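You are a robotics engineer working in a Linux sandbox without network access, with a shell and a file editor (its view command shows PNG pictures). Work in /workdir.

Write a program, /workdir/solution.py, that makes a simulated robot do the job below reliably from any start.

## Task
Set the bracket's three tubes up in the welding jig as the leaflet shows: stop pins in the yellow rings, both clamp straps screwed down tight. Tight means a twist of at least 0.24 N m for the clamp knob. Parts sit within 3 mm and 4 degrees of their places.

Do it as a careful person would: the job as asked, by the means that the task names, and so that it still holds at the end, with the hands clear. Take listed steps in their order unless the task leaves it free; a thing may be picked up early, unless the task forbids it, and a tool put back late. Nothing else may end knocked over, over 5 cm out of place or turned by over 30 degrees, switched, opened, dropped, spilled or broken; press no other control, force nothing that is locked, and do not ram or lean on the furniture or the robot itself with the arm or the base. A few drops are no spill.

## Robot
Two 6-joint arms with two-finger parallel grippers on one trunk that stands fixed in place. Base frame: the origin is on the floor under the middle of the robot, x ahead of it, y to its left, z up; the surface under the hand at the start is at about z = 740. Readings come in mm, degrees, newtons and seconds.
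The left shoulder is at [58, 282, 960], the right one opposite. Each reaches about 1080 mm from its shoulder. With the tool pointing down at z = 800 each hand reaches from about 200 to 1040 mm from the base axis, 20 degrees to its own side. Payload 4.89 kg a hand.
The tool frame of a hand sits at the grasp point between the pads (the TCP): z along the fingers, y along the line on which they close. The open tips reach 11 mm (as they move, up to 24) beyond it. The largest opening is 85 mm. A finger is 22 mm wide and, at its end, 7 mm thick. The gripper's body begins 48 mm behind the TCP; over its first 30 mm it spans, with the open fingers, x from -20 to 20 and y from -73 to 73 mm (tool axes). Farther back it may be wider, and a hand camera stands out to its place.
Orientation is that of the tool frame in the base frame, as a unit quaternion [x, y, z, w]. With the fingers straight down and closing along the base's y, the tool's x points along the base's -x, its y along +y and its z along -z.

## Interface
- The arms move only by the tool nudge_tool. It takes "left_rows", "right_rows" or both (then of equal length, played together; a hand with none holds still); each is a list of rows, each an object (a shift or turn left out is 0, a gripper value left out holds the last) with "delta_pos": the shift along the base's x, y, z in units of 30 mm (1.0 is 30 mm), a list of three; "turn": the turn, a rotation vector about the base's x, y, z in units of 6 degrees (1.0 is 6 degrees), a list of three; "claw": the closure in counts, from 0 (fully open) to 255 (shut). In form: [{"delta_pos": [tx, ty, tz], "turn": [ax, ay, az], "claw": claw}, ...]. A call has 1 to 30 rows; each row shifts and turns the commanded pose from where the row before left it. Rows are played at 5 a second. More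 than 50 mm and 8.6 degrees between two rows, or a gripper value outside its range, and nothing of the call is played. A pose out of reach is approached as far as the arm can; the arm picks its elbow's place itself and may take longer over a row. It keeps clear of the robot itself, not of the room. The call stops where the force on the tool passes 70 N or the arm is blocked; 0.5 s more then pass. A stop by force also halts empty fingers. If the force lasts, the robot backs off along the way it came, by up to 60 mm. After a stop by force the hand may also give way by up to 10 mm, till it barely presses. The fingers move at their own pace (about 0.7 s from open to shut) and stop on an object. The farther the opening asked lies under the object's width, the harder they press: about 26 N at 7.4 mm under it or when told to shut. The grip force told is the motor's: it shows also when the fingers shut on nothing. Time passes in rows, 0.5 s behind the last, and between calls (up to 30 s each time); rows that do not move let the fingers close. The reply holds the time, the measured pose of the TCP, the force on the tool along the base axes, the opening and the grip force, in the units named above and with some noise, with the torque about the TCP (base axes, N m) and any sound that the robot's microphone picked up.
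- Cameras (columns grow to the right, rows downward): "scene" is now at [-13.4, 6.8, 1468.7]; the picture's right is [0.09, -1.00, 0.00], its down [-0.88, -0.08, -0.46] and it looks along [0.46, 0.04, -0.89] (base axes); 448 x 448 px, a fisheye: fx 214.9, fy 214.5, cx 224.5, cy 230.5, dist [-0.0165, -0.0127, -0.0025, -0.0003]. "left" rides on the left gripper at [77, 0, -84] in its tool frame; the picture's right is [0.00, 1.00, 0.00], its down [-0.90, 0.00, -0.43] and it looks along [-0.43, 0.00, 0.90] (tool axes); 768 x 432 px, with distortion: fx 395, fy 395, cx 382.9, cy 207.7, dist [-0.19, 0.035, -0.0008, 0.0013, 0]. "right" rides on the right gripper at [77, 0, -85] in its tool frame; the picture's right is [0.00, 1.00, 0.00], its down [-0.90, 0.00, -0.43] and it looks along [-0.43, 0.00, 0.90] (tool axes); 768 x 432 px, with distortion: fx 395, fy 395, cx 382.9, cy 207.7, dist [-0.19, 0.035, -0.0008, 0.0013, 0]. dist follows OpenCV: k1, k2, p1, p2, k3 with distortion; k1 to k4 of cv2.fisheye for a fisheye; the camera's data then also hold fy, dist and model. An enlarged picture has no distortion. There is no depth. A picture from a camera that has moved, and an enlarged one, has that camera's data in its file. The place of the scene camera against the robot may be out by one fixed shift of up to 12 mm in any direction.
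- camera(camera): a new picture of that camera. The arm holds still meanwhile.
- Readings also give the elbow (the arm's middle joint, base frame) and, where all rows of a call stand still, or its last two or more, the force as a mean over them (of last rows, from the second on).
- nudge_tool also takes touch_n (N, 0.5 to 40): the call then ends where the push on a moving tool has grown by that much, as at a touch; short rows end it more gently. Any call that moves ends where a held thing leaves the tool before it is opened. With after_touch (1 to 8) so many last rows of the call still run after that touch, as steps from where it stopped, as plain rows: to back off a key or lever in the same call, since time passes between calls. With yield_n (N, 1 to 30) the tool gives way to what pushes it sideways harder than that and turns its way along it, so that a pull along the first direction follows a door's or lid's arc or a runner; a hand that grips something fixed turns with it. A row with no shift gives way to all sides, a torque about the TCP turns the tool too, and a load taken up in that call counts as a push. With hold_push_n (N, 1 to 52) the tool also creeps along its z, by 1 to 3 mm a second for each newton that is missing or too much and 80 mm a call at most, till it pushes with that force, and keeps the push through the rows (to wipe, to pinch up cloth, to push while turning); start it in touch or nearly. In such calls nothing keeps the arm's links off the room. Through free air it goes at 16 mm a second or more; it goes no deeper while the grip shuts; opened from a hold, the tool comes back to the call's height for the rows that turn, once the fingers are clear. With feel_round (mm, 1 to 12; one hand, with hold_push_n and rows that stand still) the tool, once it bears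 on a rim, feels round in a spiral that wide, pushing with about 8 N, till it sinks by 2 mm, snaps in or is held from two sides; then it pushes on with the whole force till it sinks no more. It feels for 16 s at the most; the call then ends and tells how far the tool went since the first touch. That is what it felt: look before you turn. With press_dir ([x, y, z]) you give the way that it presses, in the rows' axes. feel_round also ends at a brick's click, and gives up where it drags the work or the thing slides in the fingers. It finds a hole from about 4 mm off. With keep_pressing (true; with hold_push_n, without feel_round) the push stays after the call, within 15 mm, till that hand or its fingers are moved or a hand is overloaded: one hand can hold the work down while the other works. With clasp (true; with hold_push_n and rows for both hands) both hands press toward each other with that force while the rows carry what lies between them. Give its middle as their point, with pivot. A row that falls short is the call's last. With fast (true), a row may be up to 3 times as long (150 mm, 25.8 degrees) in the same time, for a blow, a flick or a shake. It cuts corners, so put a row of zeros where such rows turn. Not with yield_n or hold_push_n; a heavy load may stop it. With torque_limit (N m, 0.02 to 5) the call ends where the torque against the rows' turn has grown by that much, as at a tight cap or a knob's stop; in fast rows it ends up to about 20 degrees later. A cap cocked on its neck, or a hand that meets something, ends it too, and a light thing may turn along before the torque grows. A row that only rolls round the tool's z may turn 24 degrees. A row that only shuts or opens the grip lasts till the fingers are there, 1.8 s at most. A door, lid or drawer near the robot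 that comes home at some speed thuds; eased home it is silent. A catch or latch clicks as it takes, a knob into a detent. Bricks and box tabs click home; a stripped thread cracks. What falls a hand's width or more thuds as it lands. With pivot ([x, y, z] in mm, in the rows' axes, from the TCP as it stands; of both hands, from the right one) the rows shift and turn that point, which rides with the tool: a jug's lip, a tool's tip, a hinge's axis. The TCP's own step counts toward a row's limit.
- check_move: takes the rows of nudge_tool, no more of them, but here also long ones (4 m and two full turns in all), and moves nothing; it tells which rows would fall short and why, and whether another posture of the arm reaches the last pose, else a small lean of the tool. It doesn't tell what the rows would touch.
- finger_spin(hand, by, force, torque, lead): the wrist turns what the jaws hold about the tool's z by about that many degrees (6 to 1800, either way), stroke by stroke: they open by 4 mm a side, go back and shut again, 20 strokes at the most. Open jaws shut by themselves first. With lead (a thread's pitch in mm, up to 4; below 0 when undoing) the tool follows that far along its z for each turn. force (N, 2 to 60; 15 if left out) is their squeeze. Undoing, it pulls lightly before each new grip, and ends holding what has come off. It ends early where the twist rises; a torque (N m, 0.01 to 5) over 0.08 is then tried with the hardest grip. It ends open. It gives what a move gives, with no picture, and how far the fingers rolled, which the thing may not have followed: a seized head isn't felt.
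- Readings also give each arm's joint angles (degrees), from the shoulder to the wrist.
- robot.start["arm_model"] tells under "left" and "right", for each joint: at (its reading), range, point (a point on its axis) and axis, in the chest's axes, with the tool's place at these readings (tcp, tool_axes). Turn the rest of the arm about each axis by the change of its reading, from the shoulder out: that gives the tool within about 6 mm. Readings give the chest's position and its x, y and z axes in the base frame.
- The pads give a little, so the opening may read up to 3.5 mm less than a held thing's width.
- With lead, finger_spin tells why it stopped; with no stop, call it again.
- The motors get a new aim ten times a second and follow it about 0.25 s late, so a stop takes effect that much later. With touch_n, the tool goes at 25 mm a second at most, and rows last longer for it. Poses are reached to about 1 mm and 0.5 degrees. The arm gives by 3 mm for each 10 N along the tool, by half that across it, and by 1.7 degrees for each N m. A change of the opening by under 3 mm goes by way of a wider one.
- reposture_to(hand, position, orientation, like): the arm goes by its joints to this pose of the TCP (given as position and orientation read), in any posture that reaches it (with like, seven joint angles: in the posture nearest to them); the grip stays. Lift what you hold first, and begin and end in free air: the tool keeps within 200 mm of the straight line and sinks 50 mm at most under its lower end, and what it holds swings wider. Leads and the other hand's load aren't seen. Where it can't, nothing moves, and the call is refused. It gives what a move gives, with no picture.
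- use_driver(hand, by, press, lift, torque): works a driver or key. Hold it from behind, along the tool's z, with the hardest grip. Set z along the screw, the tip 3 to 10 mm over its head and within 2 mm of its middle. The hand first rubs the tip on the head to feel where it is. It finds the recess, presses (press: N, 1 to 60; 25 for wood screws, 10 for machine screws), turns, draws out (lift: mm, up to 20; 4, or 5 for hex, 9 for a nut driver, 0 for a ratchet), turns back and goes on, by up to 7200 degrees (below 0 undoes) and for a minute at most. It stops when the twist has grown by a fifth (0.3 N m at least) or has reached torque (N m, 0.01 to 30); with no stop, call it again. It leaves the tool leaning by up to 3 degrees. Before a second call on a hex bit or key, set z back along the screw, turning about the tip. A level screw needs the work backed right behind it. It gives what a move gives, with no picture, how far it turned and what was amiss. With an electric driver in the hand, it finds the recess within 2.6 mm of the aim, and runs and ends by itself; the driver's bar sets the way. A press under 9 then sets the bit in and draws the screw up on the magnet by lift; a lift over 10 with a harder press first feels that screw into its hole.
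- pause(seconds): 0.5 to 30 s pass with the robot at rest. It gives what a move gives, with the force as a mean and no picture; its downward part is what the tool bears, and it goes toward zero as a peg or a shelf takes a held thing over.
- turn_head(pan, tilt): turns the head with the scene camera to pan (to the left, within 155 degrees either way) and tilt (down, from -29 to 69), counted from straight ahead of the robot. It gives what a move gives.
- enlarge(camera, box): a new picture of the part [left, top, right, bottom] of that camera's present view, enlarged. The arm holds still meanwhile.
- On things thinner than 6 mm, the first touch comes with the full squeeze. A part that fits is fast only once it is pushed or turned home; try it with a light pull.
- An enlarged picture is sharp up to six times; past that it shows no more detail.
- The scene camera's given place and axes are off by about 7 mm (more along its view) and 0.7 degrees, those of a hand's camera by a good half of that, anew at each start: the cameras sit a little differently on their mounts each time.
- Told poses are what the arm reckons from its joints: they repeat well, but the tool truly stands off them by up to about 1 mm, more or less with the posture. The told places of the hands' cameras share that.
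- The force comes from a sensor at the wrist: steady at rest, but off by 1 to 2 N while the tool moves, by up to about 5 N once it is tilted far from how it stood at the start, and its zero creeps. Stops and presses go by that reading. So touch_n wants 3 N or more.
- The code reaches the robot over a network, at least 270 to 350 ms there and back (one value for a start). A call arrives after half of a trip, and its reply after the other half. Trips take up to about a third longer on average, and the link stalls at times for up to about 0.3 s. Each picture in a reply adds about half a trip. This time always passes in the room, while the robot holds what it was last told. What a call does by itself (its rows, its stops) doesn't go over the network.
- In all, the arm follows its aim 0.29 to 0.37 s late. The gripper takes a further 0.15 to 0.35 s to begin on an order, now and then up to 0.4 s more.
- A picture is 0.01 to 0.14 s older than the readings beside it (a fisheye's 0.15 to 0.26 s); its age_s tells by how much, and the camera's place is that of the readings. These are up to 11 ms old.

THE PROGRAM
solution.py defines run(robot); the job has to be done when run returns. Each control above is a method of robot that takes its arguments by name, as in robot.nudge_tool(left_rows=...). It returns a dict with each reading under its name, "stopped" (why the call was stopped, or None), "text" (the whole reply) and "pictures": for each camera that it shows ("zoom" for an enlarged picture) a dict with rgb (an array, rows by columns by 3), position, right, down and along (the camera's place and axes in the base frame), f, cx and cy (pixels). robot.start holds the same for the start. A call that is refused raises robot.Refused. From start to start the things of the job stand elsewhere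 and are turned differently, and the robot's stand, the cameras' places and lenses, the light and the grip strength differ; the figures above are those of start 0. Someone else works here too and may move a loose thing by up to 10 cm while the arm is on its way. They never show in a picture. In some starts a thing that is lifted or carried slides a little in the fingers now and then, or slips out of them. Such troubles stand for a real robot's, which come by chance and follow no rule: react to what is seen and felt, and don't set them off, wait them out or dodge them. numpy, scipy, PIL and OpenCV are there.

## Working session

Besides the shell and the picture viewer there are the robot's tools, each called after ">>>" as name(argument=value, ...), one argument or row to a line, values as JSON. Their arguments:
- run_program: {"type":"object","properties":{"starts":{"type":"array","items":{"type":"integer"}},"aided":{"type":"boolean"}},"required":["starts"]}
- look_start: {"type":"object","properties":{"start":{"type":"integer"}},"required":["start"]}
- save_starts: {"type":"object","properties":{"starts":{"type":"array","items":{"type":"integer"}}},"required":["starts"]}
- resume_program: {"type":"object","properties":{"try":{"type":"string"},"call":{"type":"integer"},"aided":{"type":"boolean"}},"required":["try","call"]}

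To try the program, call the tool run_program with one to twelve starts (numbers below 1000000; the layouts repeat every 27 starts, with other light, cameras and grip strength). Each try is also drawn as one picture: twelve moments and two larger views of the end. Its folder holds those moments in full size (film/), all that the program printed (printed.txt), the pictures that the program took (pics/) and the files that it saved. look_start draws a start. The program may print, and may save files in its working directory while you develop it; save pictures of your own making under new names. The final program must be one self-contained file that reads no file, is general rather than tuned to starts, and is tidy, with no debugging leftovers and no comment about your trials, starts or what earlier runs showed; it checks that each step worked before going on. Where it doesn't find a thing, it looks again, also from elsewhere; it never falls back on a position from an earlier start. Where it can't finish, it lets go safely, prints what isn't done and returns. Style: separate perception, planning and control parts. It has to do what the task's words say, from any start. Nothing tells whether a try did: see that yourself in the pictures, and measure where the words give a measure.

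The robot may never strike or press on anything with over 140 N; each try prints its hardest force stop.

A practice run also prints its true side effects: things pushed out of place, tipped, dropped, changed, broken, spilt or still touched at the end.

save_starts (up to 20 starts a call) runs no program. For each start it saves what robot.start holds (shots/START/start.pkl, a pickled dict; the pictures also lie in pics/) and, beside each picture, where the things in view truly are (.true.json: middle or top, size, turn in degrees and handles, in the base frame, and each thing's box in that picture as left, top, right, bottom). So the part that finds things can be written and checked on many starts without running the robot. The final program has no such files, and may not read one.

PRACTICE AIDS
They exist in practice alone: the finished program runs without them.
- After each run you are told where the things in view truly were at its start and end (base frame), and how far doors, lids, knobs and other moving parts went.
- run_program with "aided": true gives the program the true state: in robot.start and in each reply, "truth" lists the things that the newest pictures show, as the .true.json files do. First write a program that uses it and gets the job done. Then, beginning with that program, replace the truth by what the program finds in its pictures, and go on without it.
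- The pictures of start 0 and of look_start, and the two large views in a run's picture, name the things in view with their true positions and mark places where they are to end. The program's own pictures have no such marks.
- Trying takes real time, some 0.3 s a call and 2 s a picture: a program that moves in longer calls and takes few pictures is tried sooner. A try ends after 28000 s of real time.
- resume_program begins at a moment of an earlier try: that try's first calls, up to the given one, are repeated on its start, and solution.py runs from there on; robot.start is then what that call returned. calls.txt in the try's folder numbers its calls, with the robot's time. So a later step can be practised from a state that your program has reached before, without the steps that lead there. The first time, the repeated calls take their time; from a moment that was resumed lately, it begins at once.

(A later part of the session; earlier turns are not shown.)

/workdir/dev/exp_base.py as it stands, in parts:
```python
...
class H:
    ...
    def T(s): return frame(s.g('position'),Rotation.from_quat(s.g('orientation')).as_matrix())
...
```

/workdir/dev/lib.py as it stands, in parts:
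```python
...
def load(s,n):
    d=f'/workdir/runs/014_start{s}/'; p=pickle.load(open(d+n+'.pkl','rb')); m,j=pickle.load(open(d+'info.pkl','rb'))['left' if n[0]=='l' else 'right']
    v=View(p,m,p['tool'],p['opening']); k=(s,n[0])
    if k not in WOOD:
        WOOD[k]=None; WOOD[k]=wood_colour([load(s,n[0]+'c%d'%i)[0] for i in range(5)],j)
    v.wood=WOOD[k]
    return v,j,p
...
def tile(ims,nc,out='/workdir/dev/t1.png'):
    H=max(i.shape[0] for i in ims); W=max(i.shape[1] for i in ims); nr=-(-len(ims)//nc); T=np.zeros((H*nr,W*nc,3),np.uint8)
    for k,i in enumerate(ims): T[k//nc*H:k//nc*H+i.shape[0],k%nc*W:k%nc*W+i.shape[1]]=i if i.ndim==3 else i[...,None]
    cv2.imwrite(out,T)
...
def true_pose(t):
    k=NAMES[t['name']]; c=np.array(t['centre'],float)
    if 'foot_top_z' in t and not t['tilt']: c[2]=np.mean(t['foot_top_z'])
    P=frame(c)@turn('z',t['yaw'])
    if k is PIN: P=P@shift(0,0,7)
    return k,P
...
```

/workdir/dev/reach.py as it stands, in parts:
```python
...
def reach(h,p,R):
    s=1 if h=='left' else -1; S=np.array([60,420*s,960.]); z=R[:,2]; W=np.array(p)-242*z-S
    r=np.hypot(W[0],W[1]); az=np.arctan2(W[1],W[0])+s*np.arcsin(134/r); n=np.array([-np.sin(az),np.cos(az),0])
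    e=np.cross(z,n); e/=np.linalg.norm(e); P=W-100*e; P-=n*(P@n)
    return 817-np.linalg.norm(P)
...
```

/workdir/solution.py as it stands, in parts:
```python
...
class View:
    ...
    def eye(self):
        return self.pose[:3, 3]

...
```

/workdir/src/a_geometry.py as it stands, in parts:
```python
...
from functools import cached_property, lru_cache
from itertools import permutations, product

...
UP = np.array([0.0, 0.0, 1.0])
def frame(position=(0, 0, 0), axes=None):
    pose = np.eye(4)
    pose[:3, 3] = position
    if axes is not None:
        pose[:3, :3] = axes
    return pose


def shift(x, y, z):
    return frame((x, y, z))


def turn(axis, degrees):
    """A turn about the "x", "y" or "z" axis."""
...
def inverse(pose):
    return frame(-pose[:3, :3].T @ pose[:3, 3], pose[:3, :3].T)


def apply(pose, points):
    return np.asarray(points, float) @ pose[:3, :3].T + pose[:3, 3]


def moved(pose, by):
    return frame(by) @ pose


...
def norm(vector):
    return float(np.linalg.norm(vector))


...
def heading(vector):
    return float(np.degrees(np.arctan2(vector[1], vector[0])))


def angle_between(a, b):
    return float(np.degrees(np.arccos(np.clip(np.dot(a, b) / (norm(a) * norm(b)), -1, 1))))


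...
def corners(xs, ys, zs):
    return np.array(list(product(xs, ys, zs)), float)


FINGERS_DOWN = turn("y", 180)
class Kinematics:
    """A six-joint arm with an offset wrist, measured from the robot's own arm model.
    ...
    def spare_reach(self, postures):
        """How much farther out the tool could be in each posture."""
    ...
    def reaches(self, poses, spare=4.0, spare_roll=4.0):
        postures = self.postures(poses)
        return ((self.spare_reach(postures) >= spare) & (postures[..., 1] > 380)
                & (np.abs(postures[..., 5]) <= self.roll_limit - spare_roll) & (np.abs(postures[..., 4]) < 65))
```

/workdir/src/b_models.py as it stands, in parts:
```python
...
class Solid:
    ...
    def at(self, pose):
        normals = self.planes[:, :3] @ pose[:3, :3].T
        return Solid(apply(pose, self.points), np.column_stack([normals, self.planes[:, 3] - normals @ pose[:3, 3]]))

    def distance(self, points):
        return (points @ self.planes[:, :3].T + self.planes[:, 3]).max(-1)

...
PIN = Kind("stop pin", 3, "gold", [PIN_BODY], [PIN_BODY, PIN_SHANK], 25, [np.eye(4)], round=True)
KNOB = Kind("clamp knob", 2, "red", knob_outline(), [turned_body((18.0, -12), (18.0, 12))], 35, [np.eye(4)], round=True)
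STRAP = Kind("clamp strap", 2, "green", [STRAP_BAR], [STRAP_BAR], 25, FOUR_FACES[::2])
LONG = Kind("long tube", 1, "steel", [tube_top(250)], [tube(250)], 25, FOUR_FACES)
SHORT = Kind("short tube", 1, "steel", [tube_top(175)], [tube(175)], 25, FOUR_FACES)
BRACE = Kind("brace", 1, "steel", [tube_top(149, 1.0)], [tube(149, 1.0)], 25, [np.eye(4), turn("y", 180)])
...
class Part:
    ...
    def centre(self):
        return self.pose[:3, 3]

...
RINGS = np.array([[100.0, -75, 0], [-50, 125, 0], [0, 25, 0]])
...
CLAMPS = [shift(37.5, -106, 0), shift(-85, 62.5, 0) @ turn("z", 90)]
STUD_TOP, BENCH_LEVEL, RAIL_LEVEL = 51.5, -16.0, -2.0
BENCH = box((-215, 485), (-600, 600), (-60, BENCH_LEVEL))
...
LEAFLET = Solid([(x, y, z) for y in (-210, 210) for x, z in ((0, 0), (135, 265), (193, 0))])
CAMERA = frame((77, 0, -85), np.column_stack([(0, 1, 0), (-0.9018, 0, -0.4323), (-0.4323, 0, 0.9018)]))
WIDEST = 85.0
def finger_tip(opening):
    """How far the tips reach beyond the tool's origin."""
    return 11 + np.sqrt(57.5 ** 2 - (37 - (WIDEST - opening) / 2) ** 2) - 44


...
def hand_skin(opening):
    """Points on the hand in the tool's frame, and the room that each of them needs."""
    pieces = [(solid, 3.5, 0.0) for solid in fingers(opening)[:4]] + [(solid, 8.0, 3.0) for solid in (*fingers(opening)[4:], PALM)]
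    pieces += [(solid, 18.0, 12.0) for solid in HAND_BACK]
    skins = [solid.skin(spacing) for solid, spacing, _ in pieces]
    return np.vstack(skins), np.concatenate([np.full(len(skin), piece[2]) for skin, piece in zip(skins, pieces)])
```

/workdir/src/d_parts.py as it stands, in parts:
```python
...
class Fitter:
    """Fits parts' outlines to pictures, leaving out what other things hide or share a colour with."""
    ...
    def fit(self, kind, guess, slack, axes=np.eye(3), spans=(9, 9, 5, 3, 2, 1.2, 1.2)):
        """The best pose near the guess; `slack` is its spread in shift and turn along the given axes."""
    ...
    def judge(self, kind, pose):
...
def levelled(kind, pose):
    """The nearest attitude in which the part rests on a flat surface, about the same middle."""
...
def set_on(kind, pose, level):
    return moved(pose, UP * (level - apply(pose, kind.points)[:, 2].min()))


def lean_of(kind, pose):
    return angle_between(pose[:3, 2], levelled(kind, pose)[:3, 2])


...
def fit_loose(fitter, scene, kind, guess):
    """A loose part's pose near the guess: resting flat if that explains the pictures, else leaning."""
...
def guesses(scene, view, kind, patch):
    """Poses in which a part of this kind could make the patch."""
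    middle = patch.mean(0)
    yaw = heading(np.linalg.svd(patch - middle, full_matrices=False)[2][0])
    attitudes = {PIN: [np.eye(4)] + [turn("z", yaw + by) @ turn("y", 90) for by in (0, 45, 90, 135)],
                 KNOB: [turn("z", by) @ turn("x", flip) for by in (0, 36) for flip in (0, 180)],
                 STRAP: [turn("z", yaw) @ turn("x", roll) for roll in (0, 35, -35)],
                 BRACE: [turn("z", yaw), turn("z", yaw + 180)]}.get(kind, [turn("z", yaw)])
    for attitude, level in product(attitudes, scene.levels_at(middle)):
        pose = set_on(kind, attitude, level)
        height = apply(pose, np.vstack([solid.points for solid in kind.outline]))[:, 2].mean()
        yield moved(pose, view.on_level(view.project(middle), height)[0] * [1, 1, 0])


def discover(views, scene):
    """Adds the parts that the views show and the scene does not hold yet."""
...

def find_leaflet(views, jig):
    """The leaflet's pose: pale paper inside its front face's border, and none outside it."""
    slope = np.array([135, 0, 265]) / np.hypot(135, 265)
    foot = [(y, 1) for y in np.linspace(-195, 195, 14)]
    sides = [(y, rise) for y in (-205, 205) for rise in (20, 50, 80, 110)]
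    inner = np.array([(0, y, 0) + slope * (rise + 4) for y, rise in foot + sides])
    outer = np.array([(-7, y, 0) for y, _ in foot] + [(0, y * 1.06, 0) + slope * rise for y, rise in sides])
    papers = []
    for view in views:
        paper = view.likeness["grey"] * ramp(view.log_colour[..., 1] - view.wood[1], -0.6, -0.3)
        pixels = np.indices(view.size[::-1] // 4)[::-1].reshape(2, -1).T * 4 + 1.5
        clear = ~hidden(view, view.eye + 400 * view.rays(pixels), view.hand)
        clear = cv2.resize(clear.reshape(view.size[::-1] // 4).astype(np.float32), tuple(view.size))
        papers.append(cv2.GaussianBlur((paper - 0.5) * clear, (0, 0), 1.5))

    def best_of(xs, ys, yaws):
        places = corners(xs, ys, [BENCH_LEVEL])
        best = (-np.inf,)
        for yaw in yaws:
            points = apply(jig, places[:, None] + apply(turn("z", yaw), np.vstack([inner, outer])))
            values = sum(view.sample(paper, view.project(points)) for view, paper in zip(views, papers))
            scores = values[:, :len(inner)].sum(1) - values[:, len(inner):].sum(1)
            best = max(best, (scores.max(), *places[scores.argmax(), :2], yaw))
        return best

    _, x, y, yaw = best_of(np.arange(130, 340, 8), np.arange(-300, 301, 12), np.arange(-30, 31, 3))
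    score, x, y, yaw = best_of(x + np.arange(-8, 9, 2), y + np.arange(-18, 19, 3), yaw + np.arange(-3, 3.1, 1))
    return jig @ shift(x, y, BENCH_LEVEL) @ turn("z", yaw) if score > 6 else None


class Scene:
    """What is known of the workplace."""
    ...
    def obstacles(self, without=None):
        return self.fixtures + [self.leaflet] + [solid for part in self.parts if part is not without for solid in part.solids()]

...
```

```bash
cd /workdir && df -h /workdir | tail -1; ls runs/015_start1/pics | head -8; head -c 600 runs/015_start1/calls.txt; python - <<'EOF'
s=open('src/d_parts.py').read()
s=s.replace('''KNOB: [turn("z", by) @ turn("x", flip) for by in (0, 36) for flip in (0, 180)],''','''KNOB: [turn("z", by) for by in (0, 24, 48)],''')
s=s.replace('''def find_leaflet(''','''def refresh(views, scene):
    """Brings the loose parts up to date with the views, and forgets those that are gone."""
    for part in [part for part in scene.parts if not part.placed]:
        fitter = Fitter(views, scene, part)
        if fitter.judge(part.kind, part.pose).seen.sum() < 70:
            continue
        starts = [part.pose]
        if part.kind is STRAP:
            starts += [levelled(STRAP, part.pose) @ turn("x", roll) for roll in (0, 35, -35)]
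        match = max((fit_loose(fitter, scene, part.kind, start) for start in starts), key=lambda match: match.score)
        if match.whole:
            part.pose = match.pose
        elif not match.good:
            scene.parts.remove(part)
    discover(views, scene)


def fit_in_hand(view, scene, kind, pose):
    """Where a held part truly is: it can slide and swing between the pads, but not across them."""
    across = view.tool[:3, 1]
    ahead = np.cross(across, pose[:3, 2]) if abs(across @ pose[:3, 2]) < 0.7 else view.tool[:3, 0]
    axes = np.column_stack([ahead / norm(ahead), across, np.cross(ahead / norm(ahead), across)])
    spin = 15 if kind is KNOB else 0.7
    fitter = Fitter([view], scene)
    fitter.screens = []
    firm = fitter.fit(kind, pose, [0.7, 0.4, 0.5, 0.5, 1.0, spin], axes, spans=(3, 2, 1.2, 0.8, 0.8))
    slid = fitter.fit(kind, pose, [8, 0.5, 8, 0.7, 15, spin], axes, spans=(12, 9, 9, 5, 3, 2, 1.2, 0.8, 0.8))
    return slid if slid.good and slid.share > firm.share + 0.08 else firm


def find_leaflet(''')
open('src/d_parts.py','w').write(s)
EOF
cat > src/e_plan.py <<'EOF'


# ======================================================================================
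# Planning: grasps, places to look from, and ways to get there
# ======================================================================================

APPROACH = 70.0
CLEAR_LEVEL = 78.0


def gaps(points, needs, solids, within=20.0):
    """The room left between the points and each solid that is near them."""
    low, high = points.min(0) - within, points.max(0) + within
    found = []
    for solid in solids:
        if (solid.high > low).all() and (solid.low < high).all():
            near = ((points > solid.low - within) & (points < solid.high + within)).all(1)
            if near.any():
                found.append((solid.distance(points[near]) - needs[near]).min())
    return np.array(found)


def hand_gaps(tools, opening, solids):
    points, needs = hand_skin(round(opening))
    return gaps(np.vstack([apply(tool, points) for tool in tools]), np.tile(needs, len(tools)), solids)


def crowding(tool, kind, pose, opening, solids):
    """The cost of how near the hand comes to things as it closes in on a part or leaves it."""
    closed = hand_gaps([tool], kind.width, solids)
    if (closed < 0.6).any():
        return np.inf
    swept = [tool @ shift(0, 0, -back) for back in (0, 15, 35, APPROACH)]
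    room = np.r_[closed, hand_gaps(swept, opening, solids), hand_gaps(swept[:1], 50, [s.at(pose) for s in kind.body]) + 2]
    return np.inf if (room < 0.6).any() else float(np.sum(np.maximum(5 - room, 0) ** 2) / 8)


def strain(arm, tools):
    """The cost of each tool pose for the arm; infinite where it is out of reach."""
    postures = arm.postures(tools)
    lean = np.degrees(np.arccos(np.clip(-tools[..., 2, 2], -1, 1)))
    roll = np.abs(postures[..., 5])
    across = -np.sign(arm.shoulder[1]) * tools[..., 1, 3]
    cost = ((lean / 22) ** 2 + (np.maximum(30 - arm.spare_reach(postures), 0) / 12) ** 2
            + roll / 200 + (np.maximum(roll - 150, 0) / 12) ** 2 + (np.maximum(across - 150, 0) / 80) ** 2)
    return np.where(arm.reaches(tools) & (across < 340), cost, np.inf)


@lru_cache(maxsize=None)
def holds(kind):
    """Ways to hold a kind of part, as the tool's poses in the part's frame, and their costs."""
    tip = finger_tip(kind.width)
    options = []
    if kind.round:
        seats = [(1, 8, 0.0), (1, 3, 1.0), (8, 6, 0.7)] if kind is PIN else [(5, 7, 0.0), (5, 3, 1.0)]
        for (height, depth, cost), tilt, flip in product(seats, range(0, 91, 10), (0, 180)):
            hold = shift(0, 0, height) @ turn("y", tilt) @ turn("z", flip) @ FINGERS_DOWN @ shift(0, 0, depth - tip)
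            options.append((hold, cost))
    else:
        length, _, top = kind.points.max(0)
        pad = corners(np.linspace(-11, 11, 12), [0], np.linspace(tip - 38, tip, 39))
        floors = [(-5, 0.0), (1.2, 0.3)] if kind is STRAP else [(3, 0.0), (9, 1.5)]
        for (floor, cost), tilt, flip in product(floors, range(-60, 61, 10), (0, 180)):
            hold = turn("y", tilt) @ turn("z", flip) @ FINGERS_DOWN
            hold = moved(hold, UP * (floor - top - apply(hold, pad)[:, 2].min()))
            touching = apply(hold, pad)[np.abs(apply(hold, pad)[:, 2]) <= top]
            for offset in (0, 7, -7, 14, -14, 24, -24, 36, -36, 50, -50):
                if abs(offset) < 0.5 * length:
                    options.append((moved(hold, (offset - touching[:, 0].mean(), 0, 0)),
                                    cost + 60 / len(touching) + (offset / 15) ** 2))
    return np.array([hold for hold, _ in options]), np.array([cost for _, cost in options])


def equivalents(kind, pose):
    """The poses in which the part fills the same space, each with a cost of nothing."""
    if kind.round:
        if abs(pose[2, 2]) < 0.7:
            pose = pose @ turn("z", heading(inverse(pose)[:2, 2]))
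        return [(pose @ turn("z", spin), 0.0) for spin in range(0, 360, 15)]
    pose = max((pose @ twin for twin in kind.twins), key=lambda twin: twin[2, 2])
    return [(pose @ turn("z", spin), 0.0) for spin in ((0,) if kind is BRACE else (0, 180))]


@dataclass
class Transfer:
    """One hand's taking of a part from `source` to `target`."""
    hand: str
    hold: np.ndarray
    source: np.ndarray
    target: np.ndarray
    opening: float
    cost: float
    final: bool = True


def lifted(scene, kind, pose):
    """The part raised straight up until it is clear of all that stands on the jig."""
    return moved(pose, UP * max(scene.jig[2, 3] + CLEAR_LEVEL - apply(pose, kind.points)[:, 2].min(), 0))


def plan_transfer(scene, arms, part, sources, targets, limit=60.0):
    """The cheapest direct transfer, or None; sources and targets are (pose, cost) pairs."""
    kind, solids = part.kind, scene.obstacles(part)
    grips, grip_costs = holds(kind)
    best = None

    def strains(arm, options):
        poses = np.array([pose for pose, _ in options])
        rises = np.array([lifted(scene, kind, pose) for pose in poses])
        tools = poses[None] @ grips[:, None]
        free = arm.reaches(tools @ shift(0, 0, -APPROACH)) & arm.reaches((0.5 * (poses + rises))[None] @ grips[:, None])
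        return np.where(free, strain(arm, tools) + [cost for _, cost in options], np.inf)

    def cheapest(grip, options, costs, openings, bound):
        choice = (bound, None, None)
        for index in np.argsort(costs):
            for opening, extra in openings:
                if costs[index] + extra < choice[0]:
                    pose = options[index][0]
                    cost = costs[index] + extra + crowding(pose @ grip, kind, pose, kind.width + opening, solids)
                    choice = min(choice, (cost, pose, kind.width + opening), key=lambda entry: entry[0])
        return choice

    for hand, arm in arms.items():
        taking, putting = strains(arm, sources), strains(arm, targets)
        least = grip_costs + taking.min(1) + putting.min(1)
        for i in np.argsort(least):
            if least[i] >= limit:
                break
            take, source, opening = cheapest(grips[i], sources, taking[i], [(14, 0.0), (7, 2.0)],
                                             limit - grip_costs[i] - putting[i].min())
            if source is not None:
                put, target, _ = cheapest(grips[i], targets, putting[i], [(8, 0.0)], limit - grip_costs[i] - take)
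                if target is not None:
                    limit = grip_costs[i] + take + put
                    best = Transfer(hand, grips[i], source, target, opening, limit)
    return best


def free_spots(scene, part):
    """Poses for the part on clear bench, handy ones first."""
    solids = scene.obstacles(part)[1:]
    rest = set_on(part.kind, frame(axes=levelled(part.kind, part.pose)[:3, :3]), scene.jig[2, 3] + BENCH_LEVEL)
    places = apply(scene.jig, corners(np.arange(-170, 140, 30), np.arange(-480, 481, 30), [0])) * [1, 1, 0]
    order = np.linalg.norm(places[:, :2] - part.centre[:2], axis=1) + 2 * np.maximum(places[:, 0] - 800, 0)
    upright = part.kind.round and rest[2, 2] > 0.7
    for place in places[np.argsort(order)]:
        poses = [moved(turn("z", yaw) @ rest, place) for yaw in ((0,) if upright else range(0, 360, 45))]
        poses = [pose for pose in poses if (BENCH.distance(apply(inverse(scene.jig) @ shift(0, 0, -25) @ pose, part.kind.points)) < 30).all()
                 and apply(inverse(scene.jig) @ pose, part.kind.points)[:, 0].min() > BENCH.low[0] + 20
                 and not (gaps(apply(pose, part.kind.skin), np.zeros(len(part.kind.skin)), solids, 30) < 28).any()]
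        if poses:
            yield poses


def plan_move(scene, arms, part, targets):
    """The next transfer that brings a part to one of the targets, by way of clear bench if need be."""
    kind = part.kind
    sources = equivalents(kind, part.pose)
    direct = plan_transfer(scene, arms, part, sources, targets)
    if direct is not None and direct.cost < 22:
        return direct
    if lean_of(kind, part.pose) > 5:
        level = set_on(kind, levelled(kind, part.pose), apply(part.pose, kind.points)[:, 2].min())
        sources = sources + [(pose, 3.0) for pose, _ in equivalents(kind, level)]
    best, total = direct, 80.0 if direct is None else direct.cost - 10
    for spot in islice(free_spots(scene, part), 0, 24, 4):
        onward = [(pose, plan_transfer(scene, arms, part, equivalents(kind, pose), targets, 25)) for pose in spot]
        stops = [(twin, plan.cost) for pose, plan in onward if plan is not None for twin, _ in equivalents(kind, pose)]
        first = plan_transfer(scene, arms, part, sources, stops, total) if stops else None
        if first is not None:
            first.final = False
            return first
    return best


@lru_cache(maxsize=None)
def outlooks():
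    """Tool attitudes that put a point well above the fingers in the picture, and the line of sight of each."""
    sight = (CAMERA @ turn("x", 10))[:3, :3]
    directions = [np.eye(4)] + [turn("z", way) @ turn("y", tilt) @ turn("z", -way)
                                for tilt in (12, 22, 32, 42, 52) for way in range(0, 360, 20)]
    cameras = np.array([(way @ turn("z", spin) @ turn("x", 180))[:3, :3] for way in directions for spin in range(0, 360, 15)])
    return np.array([frame(axes=camera @ sight.T) for camera in cameras]), cameras[:, :, 2]


def plan_look(scene, arm, now, points, towards, distance):
    """A tool pose from which the camera sees the points, looking about `towards`; and its cost."""
    tools, sights = outlooks()
    middle = (points.min(0) + points.max(0)) / 2
    options = []
    for stretch in (1.0, 1.3):
        tools = tools.copy()
        tools[:, :3, 3] = middle - stretch * distance * sights - tools[:, :3, :3] @ CAMERA[:3, 3]
        cameras = tools @ CAMERA
        local = (points[None] - cameras[:, None, :3, 3]) @ cameras[:, :3, :3]
        x, y = np.moveaxis(local[..., :2] / np.maximum(local[..., 2:], 1), -1, 0)
        unseen = np.maximum.reduce([np.abs(x) - 1.0, -y - 0.5, y - 0.14, 0 * x]).mean(1)
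        change = np.abs(arm.postures(tools) - arm.postures(now))[:, 3:].sum(1)
        costs = (0.25 * strain(arm, tools) + 60 * unseen + change / 120 + 5 * (stretch - 1)
                 + (np.degrees(np.arccos(np.clip(sights @ towards / norm(towards), -1, 1))) / 8) ** 2)
        options += [(costs[i], tools[i]) for i in np.argsort(costs)[:150] if np.isfinite(costs[i])]
    solids, floor = scene.obstacles(), scene.jig[2, 3] + CLEAR_LEVEL - 15
    for cost, tool in sorted(options, key=lambda option: option[0]):
        if apply(tool, hand_skin(WIDEST)[0])[:, 2].min() > floor and not (hand_gaps([tool], WIDEST, solids) < 15).any():
            return tool, cost
    return None, np.inf


def plan_route(scene, arm, start, end, opening, load=None):
    """Tool poses that lead up, over and down from start to end; `load` is a held part's points in the tool's frame."""
    points, needs = hand_skin(round(opening))
    if load is not None:
        points, needs = np.vstack([points, load]), np.r_[needs, np.zeros(len(load))]
    first, last = arm.postures(start), arm.postures(end)

    def leg(a, b):
        steps = max(norm(arm.pose(a)[:3, 3] - arm.pose(b)[:3, 3]) / 35, np.abs(a - b)[[0, 3, 4, 5]].sum() / 7.5)
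        postures = np.linspace(a, b, int(np.ceil(steps)) + 1)[1:]
        postures[:, 1] -= np.maximum(3 - arm.spare_reach(postures), 0)
        return [arm.pose(posture) for posture in postures]

    hang = max(pose[2, 3] - apply(pose, points)[:, 2].min() for pose in [start] + leg(first, last))
    cruise = scene.jig[2, 3] + CLEAR_LEVEL + hang
    for back, rise in ((0, 0), (50, 0), (100, 30), (200, 60), (300, 150)):
        stations = [first, first.copy(), first.copy(), last.copy(), last.copy(), last]
        for station in stations[1:5]:
            station[2] = max(station[2], cruise + rise)
        for station in stations[2:4]:
            station[1] = min(station[1], max(station[1] - back, 520))
        route = [pose for a, b in zip(stations, stations[1:]) for pose in leg(a, b)]
        least = min([12.0, *(min(gaps(apply(pose, points), needs, [scene.leaflet]), default=12) - 2 for pose in (start, end))])
        if all((gaps(apply(pose, points), needs, [scene.leaflet]) >= least).all() for pose in route):
            return route[:-1] + [end]
    return None


@dataclass
class Stroke:
    """A hand's grip on a knob in the knob's frame, and the turns about the stud between which it can screw."""
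    hand: str
    hold: np.ndarray
    first: float
    last: float


def plan_stroke(scene, arms, knob):
    """The longest stroke with the most upright hand; far studs need the hand to lean."""
    solids, spins = scene.obstacles(knob), np.arange(360, -360, -6)
    options = []
    for (hand, arm), tilt, flip in product(arms.items(), range(0, 41, 5), (0, 180)):
        hold = shift(0, 0, 5) @ turn("y", tilt) @ turn("z", flip) @ FINGERS_DOWN @ shift(0, 0, 7 - finger_tip(KNOB.width))
        tools = np.array([frame(knob.centre) @ turn("z", spin) @ hold for spin in spins])
        free = arm.reaches(tools, 12, 8) & arm.reaches(tools @ shift(0, 0, -APPROACH))
        edges = np.flatnonzero(np.diff(np.r_[0, free, 0]))
        for begin, end in zip(edges[::2], edges[1::2] - 1):
            if end - begin >= 8:
                options.append((tilt / 5 + 40 / (end - begin) + strain(arm, tools[begin:end]).mean() / 4,
                                tools[begin:end + 1:3], Stroke(hand, hold, spins[begin], spins[end])))
    for _, tools, stroke in sorted(options, key=lambda option: option[0]):
        if not (hand_gaps([moved(tool, -7 * UP) for tool in tools], KNOB.width + 12, solids) < 2).any():
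            return stroke
    return None
EOF
sed -i 's/^from itertools import permutations, product/from itertools import islice, product/' src/a_geometry.py
cat > src/g_job.py <<'EOF'


# ======================================================================================
# The job
# ======================================================================================


@dataclass(eq=False)
class Step:
    """A part's place in the jig, and how far aside of it the part is lowered to clear its neighbours."""
    name: str
    kind: Kind
    place: np.ndarray
    aside: tuple = (0, 0, 0)

    def targets(self, jig):
        options = equivalents(self.kind, jig @ self.place)
        if self.kind is LONG:
            options += [(set_on(LONG, frame(pose[:3, 3], turn("y", -lean)[:3, :3] @ pose[:3, :3]), jig[2, 3]), lean)
                        for pose, _ in options for lean in (5, 10, 15)]
        return options


STEPS = [
    Step("stop pin for the long tube", PIN, frame(RINGS[0] + 17.5 * UP)),
    Step("stop pin for the short tube", PIN, frame(RINGS[1] + 17.5 * UP)),
    Step("long tube", LONG, shift(75, -12.5, 12.5) @ turn("z", 90), (-6, -12, 0)),
    Step("short tube", SHORT, shift(-25, 100, 12.5), (-12, -6, 0)),
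    Step("brace", BRACE, shift(18.66, 43.66, 12.5) @ turn("z", -45), (-8, -8, 0)),
    Step("stop pin for the brace", PIN, frame(RINGS[2] + 17.5 * UP), (-2, -2, 0)),
    Step("strap on the long tube", STRAP, CLAMPS[0] @ shift(0, 0, 29)),
    Step("strap on the short tube", STRAP, CLAMPS[1] @ shift(0, 0, 29)),
    Step("knob on the long tube's strap", KNOB, CLAMPS[0] @ shift(0, 0, 52)),
    Step("knob on the short tube's strap", KNOB, CLAMPS[1] @ shift(0, 0, 52)),
]
EOF
cat > dev/pl.py <<'EOF'
exec(open('/workdir/dev/lib.py').read())
d=pickle.load(open('shots/0/start.pkl','rb')); arms={h:Kinematics(d['arm_model'][h],np.array(d['chest position'])) for h in ('left','right')}
JI=pickle.load(open('dev/jigs.pkl','rb'))
def truth_scene(s):
    th={}
    for c in ['scene','right','left']:
        for t in json.load(open(f'shots/{s}/pics/000_{c}.true.json'))['things']: th[(t['name'],tuple(t['centre']))]=t
    J=JI[s]; J=J[:3,3] if np.ndim(J)==2 else J
    jig=shift(813+50*round((J[0]-813)/50),50*round(J[1]/50),756); sc=Scene(jig)
    sc.leaflet=LEAFLET.at(jig@shift(230,0,-16))
    for t in th.values():
        k,P=true_pose(t)
        if not t['tilt']: P=set_on(k,P,754 if t['centre'][2]==758 else 740)
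        elif k is PIN: P=set_on(k,frame(t['centre'])@turn('z',t['yaw'])@turn('y',90)@shift(0,0,7),740)
        else:
            opts=[P@turn(ax,sg*t['tilt']) for sg in(1,-1) for ax in ('x' if t['tilt']>20 else 'y')]
            P=max(opts,key=lambda Q:min(f.distance(apply(Q,k.skin)).min() for f in sc.fixtures[1:])); P=set_on(k,P,740)
        sc.parts.append(Part(k,P))
    return sc
def desc(p):
    a=arms[p.hand]; T,U=p.source@p.hold,p.target@p.hold
    return f"{p.hand[0]}{'' if p.final else '*'} c{p.cost:.0f} t{angle_between(T[:3,2],-UP):.0f}/{angle_between(U[:3,2],-UP):.0f}"
if __name__=='__main__':
  for s in [int(a) for a in sys.argv[1:]] or range(27):
    sc=truth_scene(s); out=[]; t0=time.time()
    for st in STEPS:
        for it in range(3):
            c=[(plan_move(sc,arms,q,st.targets(sc.jig)),q) for q in sc.parts if q.kind is st.kind and not q.placed]
            c=[x for x in c if x[0]]
            if not c: out.append(st.name+' FAIL'); break
            p,q=min(c,key=lambda x:x[0].cost); q.pose=p.target; out.append(st.kind.name.split()[0 if st.kind.colour=='steel' else 1]+':'+desc(p))
            if p.final: q.placed=True; break
        if st.kind is KNOB and c:
            k=plan_stroke(sc,arms,q); out.append('STROKE FAIL' if k is None else f'[{k.hand[0]} {angle_between(k.hold[:3,2],-UP):.0f} {k.first-k.last}]')
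    print(s,sc.jig[:2,3].astype(int),f'{time.time()-t0:.0f}s',' '.join(out),flush=True)
EOF
python -c "
import pickle;print(list(pickle.load(open('/workdir/dev/jigs.pkl','rb')).items())[:2] if isinstance(pickle.load(open('/workdir/dev/jigs.pkl','rb')),dict) else pickle.load(open('/workdir/dev/jigs.pkl','rb'))[:2])"; timeout 550 python dev/pl.py
```

```text
/dev/vda        252G  2.0G   80G   3% /
000_left.json
000_left.png
000_right.json
000_right.png
000_scene.json
000_scene.png
004_right.json
004_right.png
1 3.0 s nudge_tool
2 6.0 s nudge_tool
3 6.4 s camera
4 9.1 s nudge_tool
5 9.5 s camera
6 14.3 s nudge_tool
7 14.7 s camera
8 21.6 s nudge_tool
9 22.0 s camera
10 27.2 s nudge_tool
11 27.5 s camera
12 34.5 s nudge_tool
13 34.9 s camera
14 42.3 s nudge_tool
15 45.0 s nudge_tool
16 45.4 s camera
17 45.9 s enlarge
18 50.2 s nudge_tool
19 50.6 s camera
20 51.1 s enlarge
21 54.0 s nudge_tool
22 54.4 s camera
23 54.9 s enlarge
24 61.7 s nudge_tool
25 62.0 s camera
26 62.6 s enlarge
27 68.3 s nudge_tool
28 68.7 s camera
29 69.2 s enlarge
30 72.8 s nudge_tool
31 73.2 s camera
32 73.7 s enlarge
33 80.9 [(0, (np.int64(865), np.int64(-47), np.float64(0.0))), (1, (np.int64(809), np.int64(-43), np.float64(0.0)))]
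0 [863 -50] 5s pin:r c1 t10/10 pin:r c2 t20/20 long:r c7 t30/30 short:l c4 t20/20 brace:l c3 t10/10 pin:r* c19 t0/0 pin:r c13 t50/40 strap:r c1 t0/0 strap:r c8 t10/10 knob:r c0 t0/0 [r 0 330] knob:r c0 t0/0 [r 0 330]
1 [813 -50] 1s pin:r c0 t10/10 pin:r c0 t10/10 long:r c2 t0/0 short:l c2 t0/0 brace:l c3 t0/0 pin:r c4 t20/20 strap:r c1 t0/0 strap:r c1 t0/0 knob:r c0 t0/0 [r 0 330] knob:r c0 t0/0 [l 0 330]
2 [813   0] 1s pin:r c0 t10/10 pin:r c0 t0/0 long:l c4 t20/20 short:l c2 t0/0 brace:l c2 t0/0 pin:r c4 t20/20 strap:r c1 t0/0 strap:r c1 t0/0 knob:r c0 t0/0 [r 0 324] knob:l c0 t0/0 [r 0 330]
3 [813   0] 1s pin:r c0 t10/10 pin:r c0 t0/0 long:l c4 t20/20 short:l c2 t0/0 brace:l c2 t0/0 pin:r c6 t30/30 strap:r c1 t0/0 strap:r c4 t0/0 knob:r c0 t0/0 [r 0 324] knob:r c0 t0/0 [r 0 330]
4 [813 -50] 5s pin:r c0 t10/10 pin:r c0 t0/0 long:r c3 t10/10 short:l c2 t0/0 brace:l c3 t0/0 pin:r c1 t0/0 strap:r c1 t0/0 strap:r* c14 t0/0 strap:r c4 t0/0 knob:r c0 t0/0 [r 0 330] knob:r c0 t0/0 [l 0 330]
5 [813  50] 2s pin:r c0 t10/10 pin:r c2 t20/20 long:l c2 t10/10 short:l c2 t0/0 brace:l c2 t0/0 pin:r c8 t40/40 strap:r c4 t0/0 strap:l c8 t10/10 knob:r c0 t0/0 [r 0 330] knob:r c0 t0/0 [l 0 330]
6 [813  50] 2s pin:r c0 t10/10 pin:r c4 t30/30 long:l c2 t10/10 short:l c2 t0/0 brace:l c2 t0/0 pin:l c13 t50/40 strap:r c1 t11/0 strap:r c5 t0/0 knob:r c0 t0/0 [r 0 330] knob:r c0 t0/0 [l 0 330]
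7 [813 -50] 1s pin:r c0 t10/10 pin:r c0 t0/0 long:l c6 t30/30 short:l c2 t0/0 brace:l c2 t0/0 pin:r c4 t20/20 strap:r c1 t0/0 strap:r c4 t0/0 knob:r c0 t0/0 [r 0 330] knob:r c0 t0/0 [l 0 330]
8 [863 100] 1s pin:r c4 t30/30 pin:r c4 t20/20 long:l c5 t20/20 short:l c4 t20/20 brace:l c2 t0/0 pin:r c4 t20/20 strap:r c1 t10/10 strap:r c2 t10/10 knob:r c0 t10/10 [r 10 90] knob:r c1 t10/10 [l 0 330]
9 [813  50] 2s pin:r c0 t10/10 pin:r c1 t10/10 long:l c2 t10/10 short:l c2 t0/0 brace:l c2 t0/0 pin:r c2 t0/0 strap:r c4 t0/0 strap:r c4 t0/0 knob:r c0 t0/0 [r 0 330] knob:r c0 t0/0 [l 0 330]
10 [813 -50] 4s pin:r c0 t10/10 pin:r c0 t0/0 long:r c5 t20/20 short:l c2 t0/0 brace:l c2 t0/0 pin:r c2 t0/0 strap:r c2 t0/0 strap:r* c14 t0/0 strap:r c4 t0/0 knob:r c0 t0/0 [r 0 330] knob:r c0 t0/0 [l 0 330]
11 [913 100] 1s pin:l c7 t30/30 pin:r c7 t30/30 long:l c18 t20/22 short:l c2 t0/0 brace:l c3 t10/10 pin:r c6 t30/30 strap:r c3 t20/20 strap:l c6 t10/10 knob:r c2 t20/20 [r 25 84] knob:r c3 t20/20 [l 0 330]
12 [813 100] 4s pin:r c2 t20/20 pin:r c3 t20/20 long:l c2 t0/0 short:l c2 t0/0 brace:l c2 t0/0 pin:l c19 t40/50 strap:r c1 t0/0 strap:r c2 t0/0 knob:r c0 t0/0 [r 0 330] knob:r c0 t0/0 [l 0 330]
13 [863  50] 1s pin:r c2 t20/20 pin:r c2 t20/20 long:l c8 t30/30 short:l c2 t0/0 brace:l c2 t0/0 pin:r c12 t40/40 strap:r c1 t10/10 strap:r c1 t0/0 knob:r c0 t10/10 [r 5 120] knob:r c0 t0/0 [l 0 330]
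14 [863  50] 2s pin:r c2 t20/20 pin:r c2 t20/20 long:l c8 t30/30 short:l c2 t0/0 brace:l c2 t0/0 pin:l c12 t50/40 strap:r c2 t10/10 strap:r c5 t0/0 knob:r c0 t10/10 [r 5 120] knob:r c0 t0/0 [l 0 330]
15 [863  50] 1s pin:r c2 t20/20 pin:l c0 t10/10 long:l c8 t30/30 short:l c2 t0/0 brace:l c2 t0/0 pin:r c3 t10/10 strap:r c2 t10/10 strap:r c2 t0/10 knob:r c0 t10/10 [r 5 120] knob:r c3 t20/20 [l 0 330]
16 [813 100] 2s pin:l c0 t10/10 pin:r c3 t20/20 long:l c2 t0/0 short:l c11 t30/30 brace:l c2 t0/0 pin:l c6 t30/30 strap:r c1 t0/0 strap:r c4 t0/0 knob:r c0 t0/0 [r 0 330] knob:l c0 t0/0 [l 0 330]
17 [813   0] 2s pin:r c0 t10/10 pin:r c0 t10/10 long:l c4 t20/20 short:l c2 t0/0 brace:l c2 t0/0 pin:r c4 t20/20 strap:r c1 t0/0 strap:r c5 t10/10 knob:r c0 t0/0 [r 0 324] knob:r c0 t0/0 [r 0 330]
18 [813 -50] 1s pin:r c0 t10/10 pin:r c0 t0/0 long:l c6 t30/30 short:l c3 t10/10 brace:l c2 t0/0 pin:r c1 t0/0 strap:r c1 t0/0 strap:r c4 t0/0 knob:r c0 t0/0 [r 0 330] knob:r c0 t0/0 [l 0 330]
19 [813   0] 1s pin:r c0 t10/10 pin:r c0 t0/0 long:l c4 t20/20 short:l c2 t0/0 brace:l c2 t0/0 pin:r c1 t0/0 strap:r c1 t0/0 strap:r c1 t0/0 knob:r c0 t0/0 [r 0 324] knob:r c0 t0/0 [r 0 330]
20 [813   0] 1s pin:r c0 t10/10 pin:r c2 t20/20 long:l c4 t20/20 short:l c2 t0/0 brace:l c2 t0/0 pin:r c12 t50/40 strap:r c1 t0/0 strap:r c1 t0/0 knob:r c0 t0/0 [r 0 324] knob:r c5 t30/30 [r 0 330]
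21 [813   0] 1s pin:r c0 t10/10 pin:r c0 t0/0 long:l c4 t20/20 short:l c3 t10/10 brace:l c2 t0/0 pin:r c3 t10/10 strap:r c1 t0/10 strap:r c2 t0/0 knob:r c0 t0/0 [r 0 324] knob:r c2 t20/20 [r 0 330]
22 [813  50] 4s pin:r c0 t10/10 pin:r c1 t10/10 long:l c3 t10/10 short:l c2 t0/0 brace:l c2 t0/0 pin:r c4 t20/20 strap:r c4 t0/0 strap:r c8 t0/0 knob:r c0 t0/0 [r 0 330] knob:r c0 t10/10 [l 0 330]
23 [863 -50] 1s pin:r c1 t10/10 pin:r c0 t0/0 long:l c18 t30/31 short:l c2 t0/0 brace:l c2 t10/10 pin:r c7 t30/30 strap:r c1 t0/0 strap:r c1 t1/10 knob:r c0 t0/0 [r 0 330] knob:r c0 t10/10 [r 0 330]
24 [863 -50] 5s pin:r c1 t10/10 pin:r c0 t0/0 long:r c11 t40/40 short:l c2 t0/0 brace:l c2 t10/10 pin:r c3 t10/10 strap:r c1 t0/0 strap:r* c15 t0/0 strap:r c4 t0/0 knob:r c0 t0/0 [r 0 330] knob:r c13 t40/40 [r 0 330]
25 [863   0] 7s pin:r c2 t20/20 pin:r c0 t10/10 long:l c12 t40/40 short:l c2 t0/0 brace:l c3 t0/0 pin:r c3 t10/10 strap:r c1 t0/0 strap:r* c17 t0/0 strap:r c4 t0/0 knob:r c0 t10/10 [r 0 324] knob:r c0 t0/0 [l 0 330]
26 [863  50] 1s pin:r c2 t20/20 pin:r c2 t20/20 long:l c8 t30/30 short:l c2 t0/0 brace:l c2 t0/0 pin:r c6 t30/30 strap:r c1 t10/10 strap:r c1 t0/0 knob:r c0 t10/10 [r 5 120] knob:r c6 t30/30 [l 0 330]
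```

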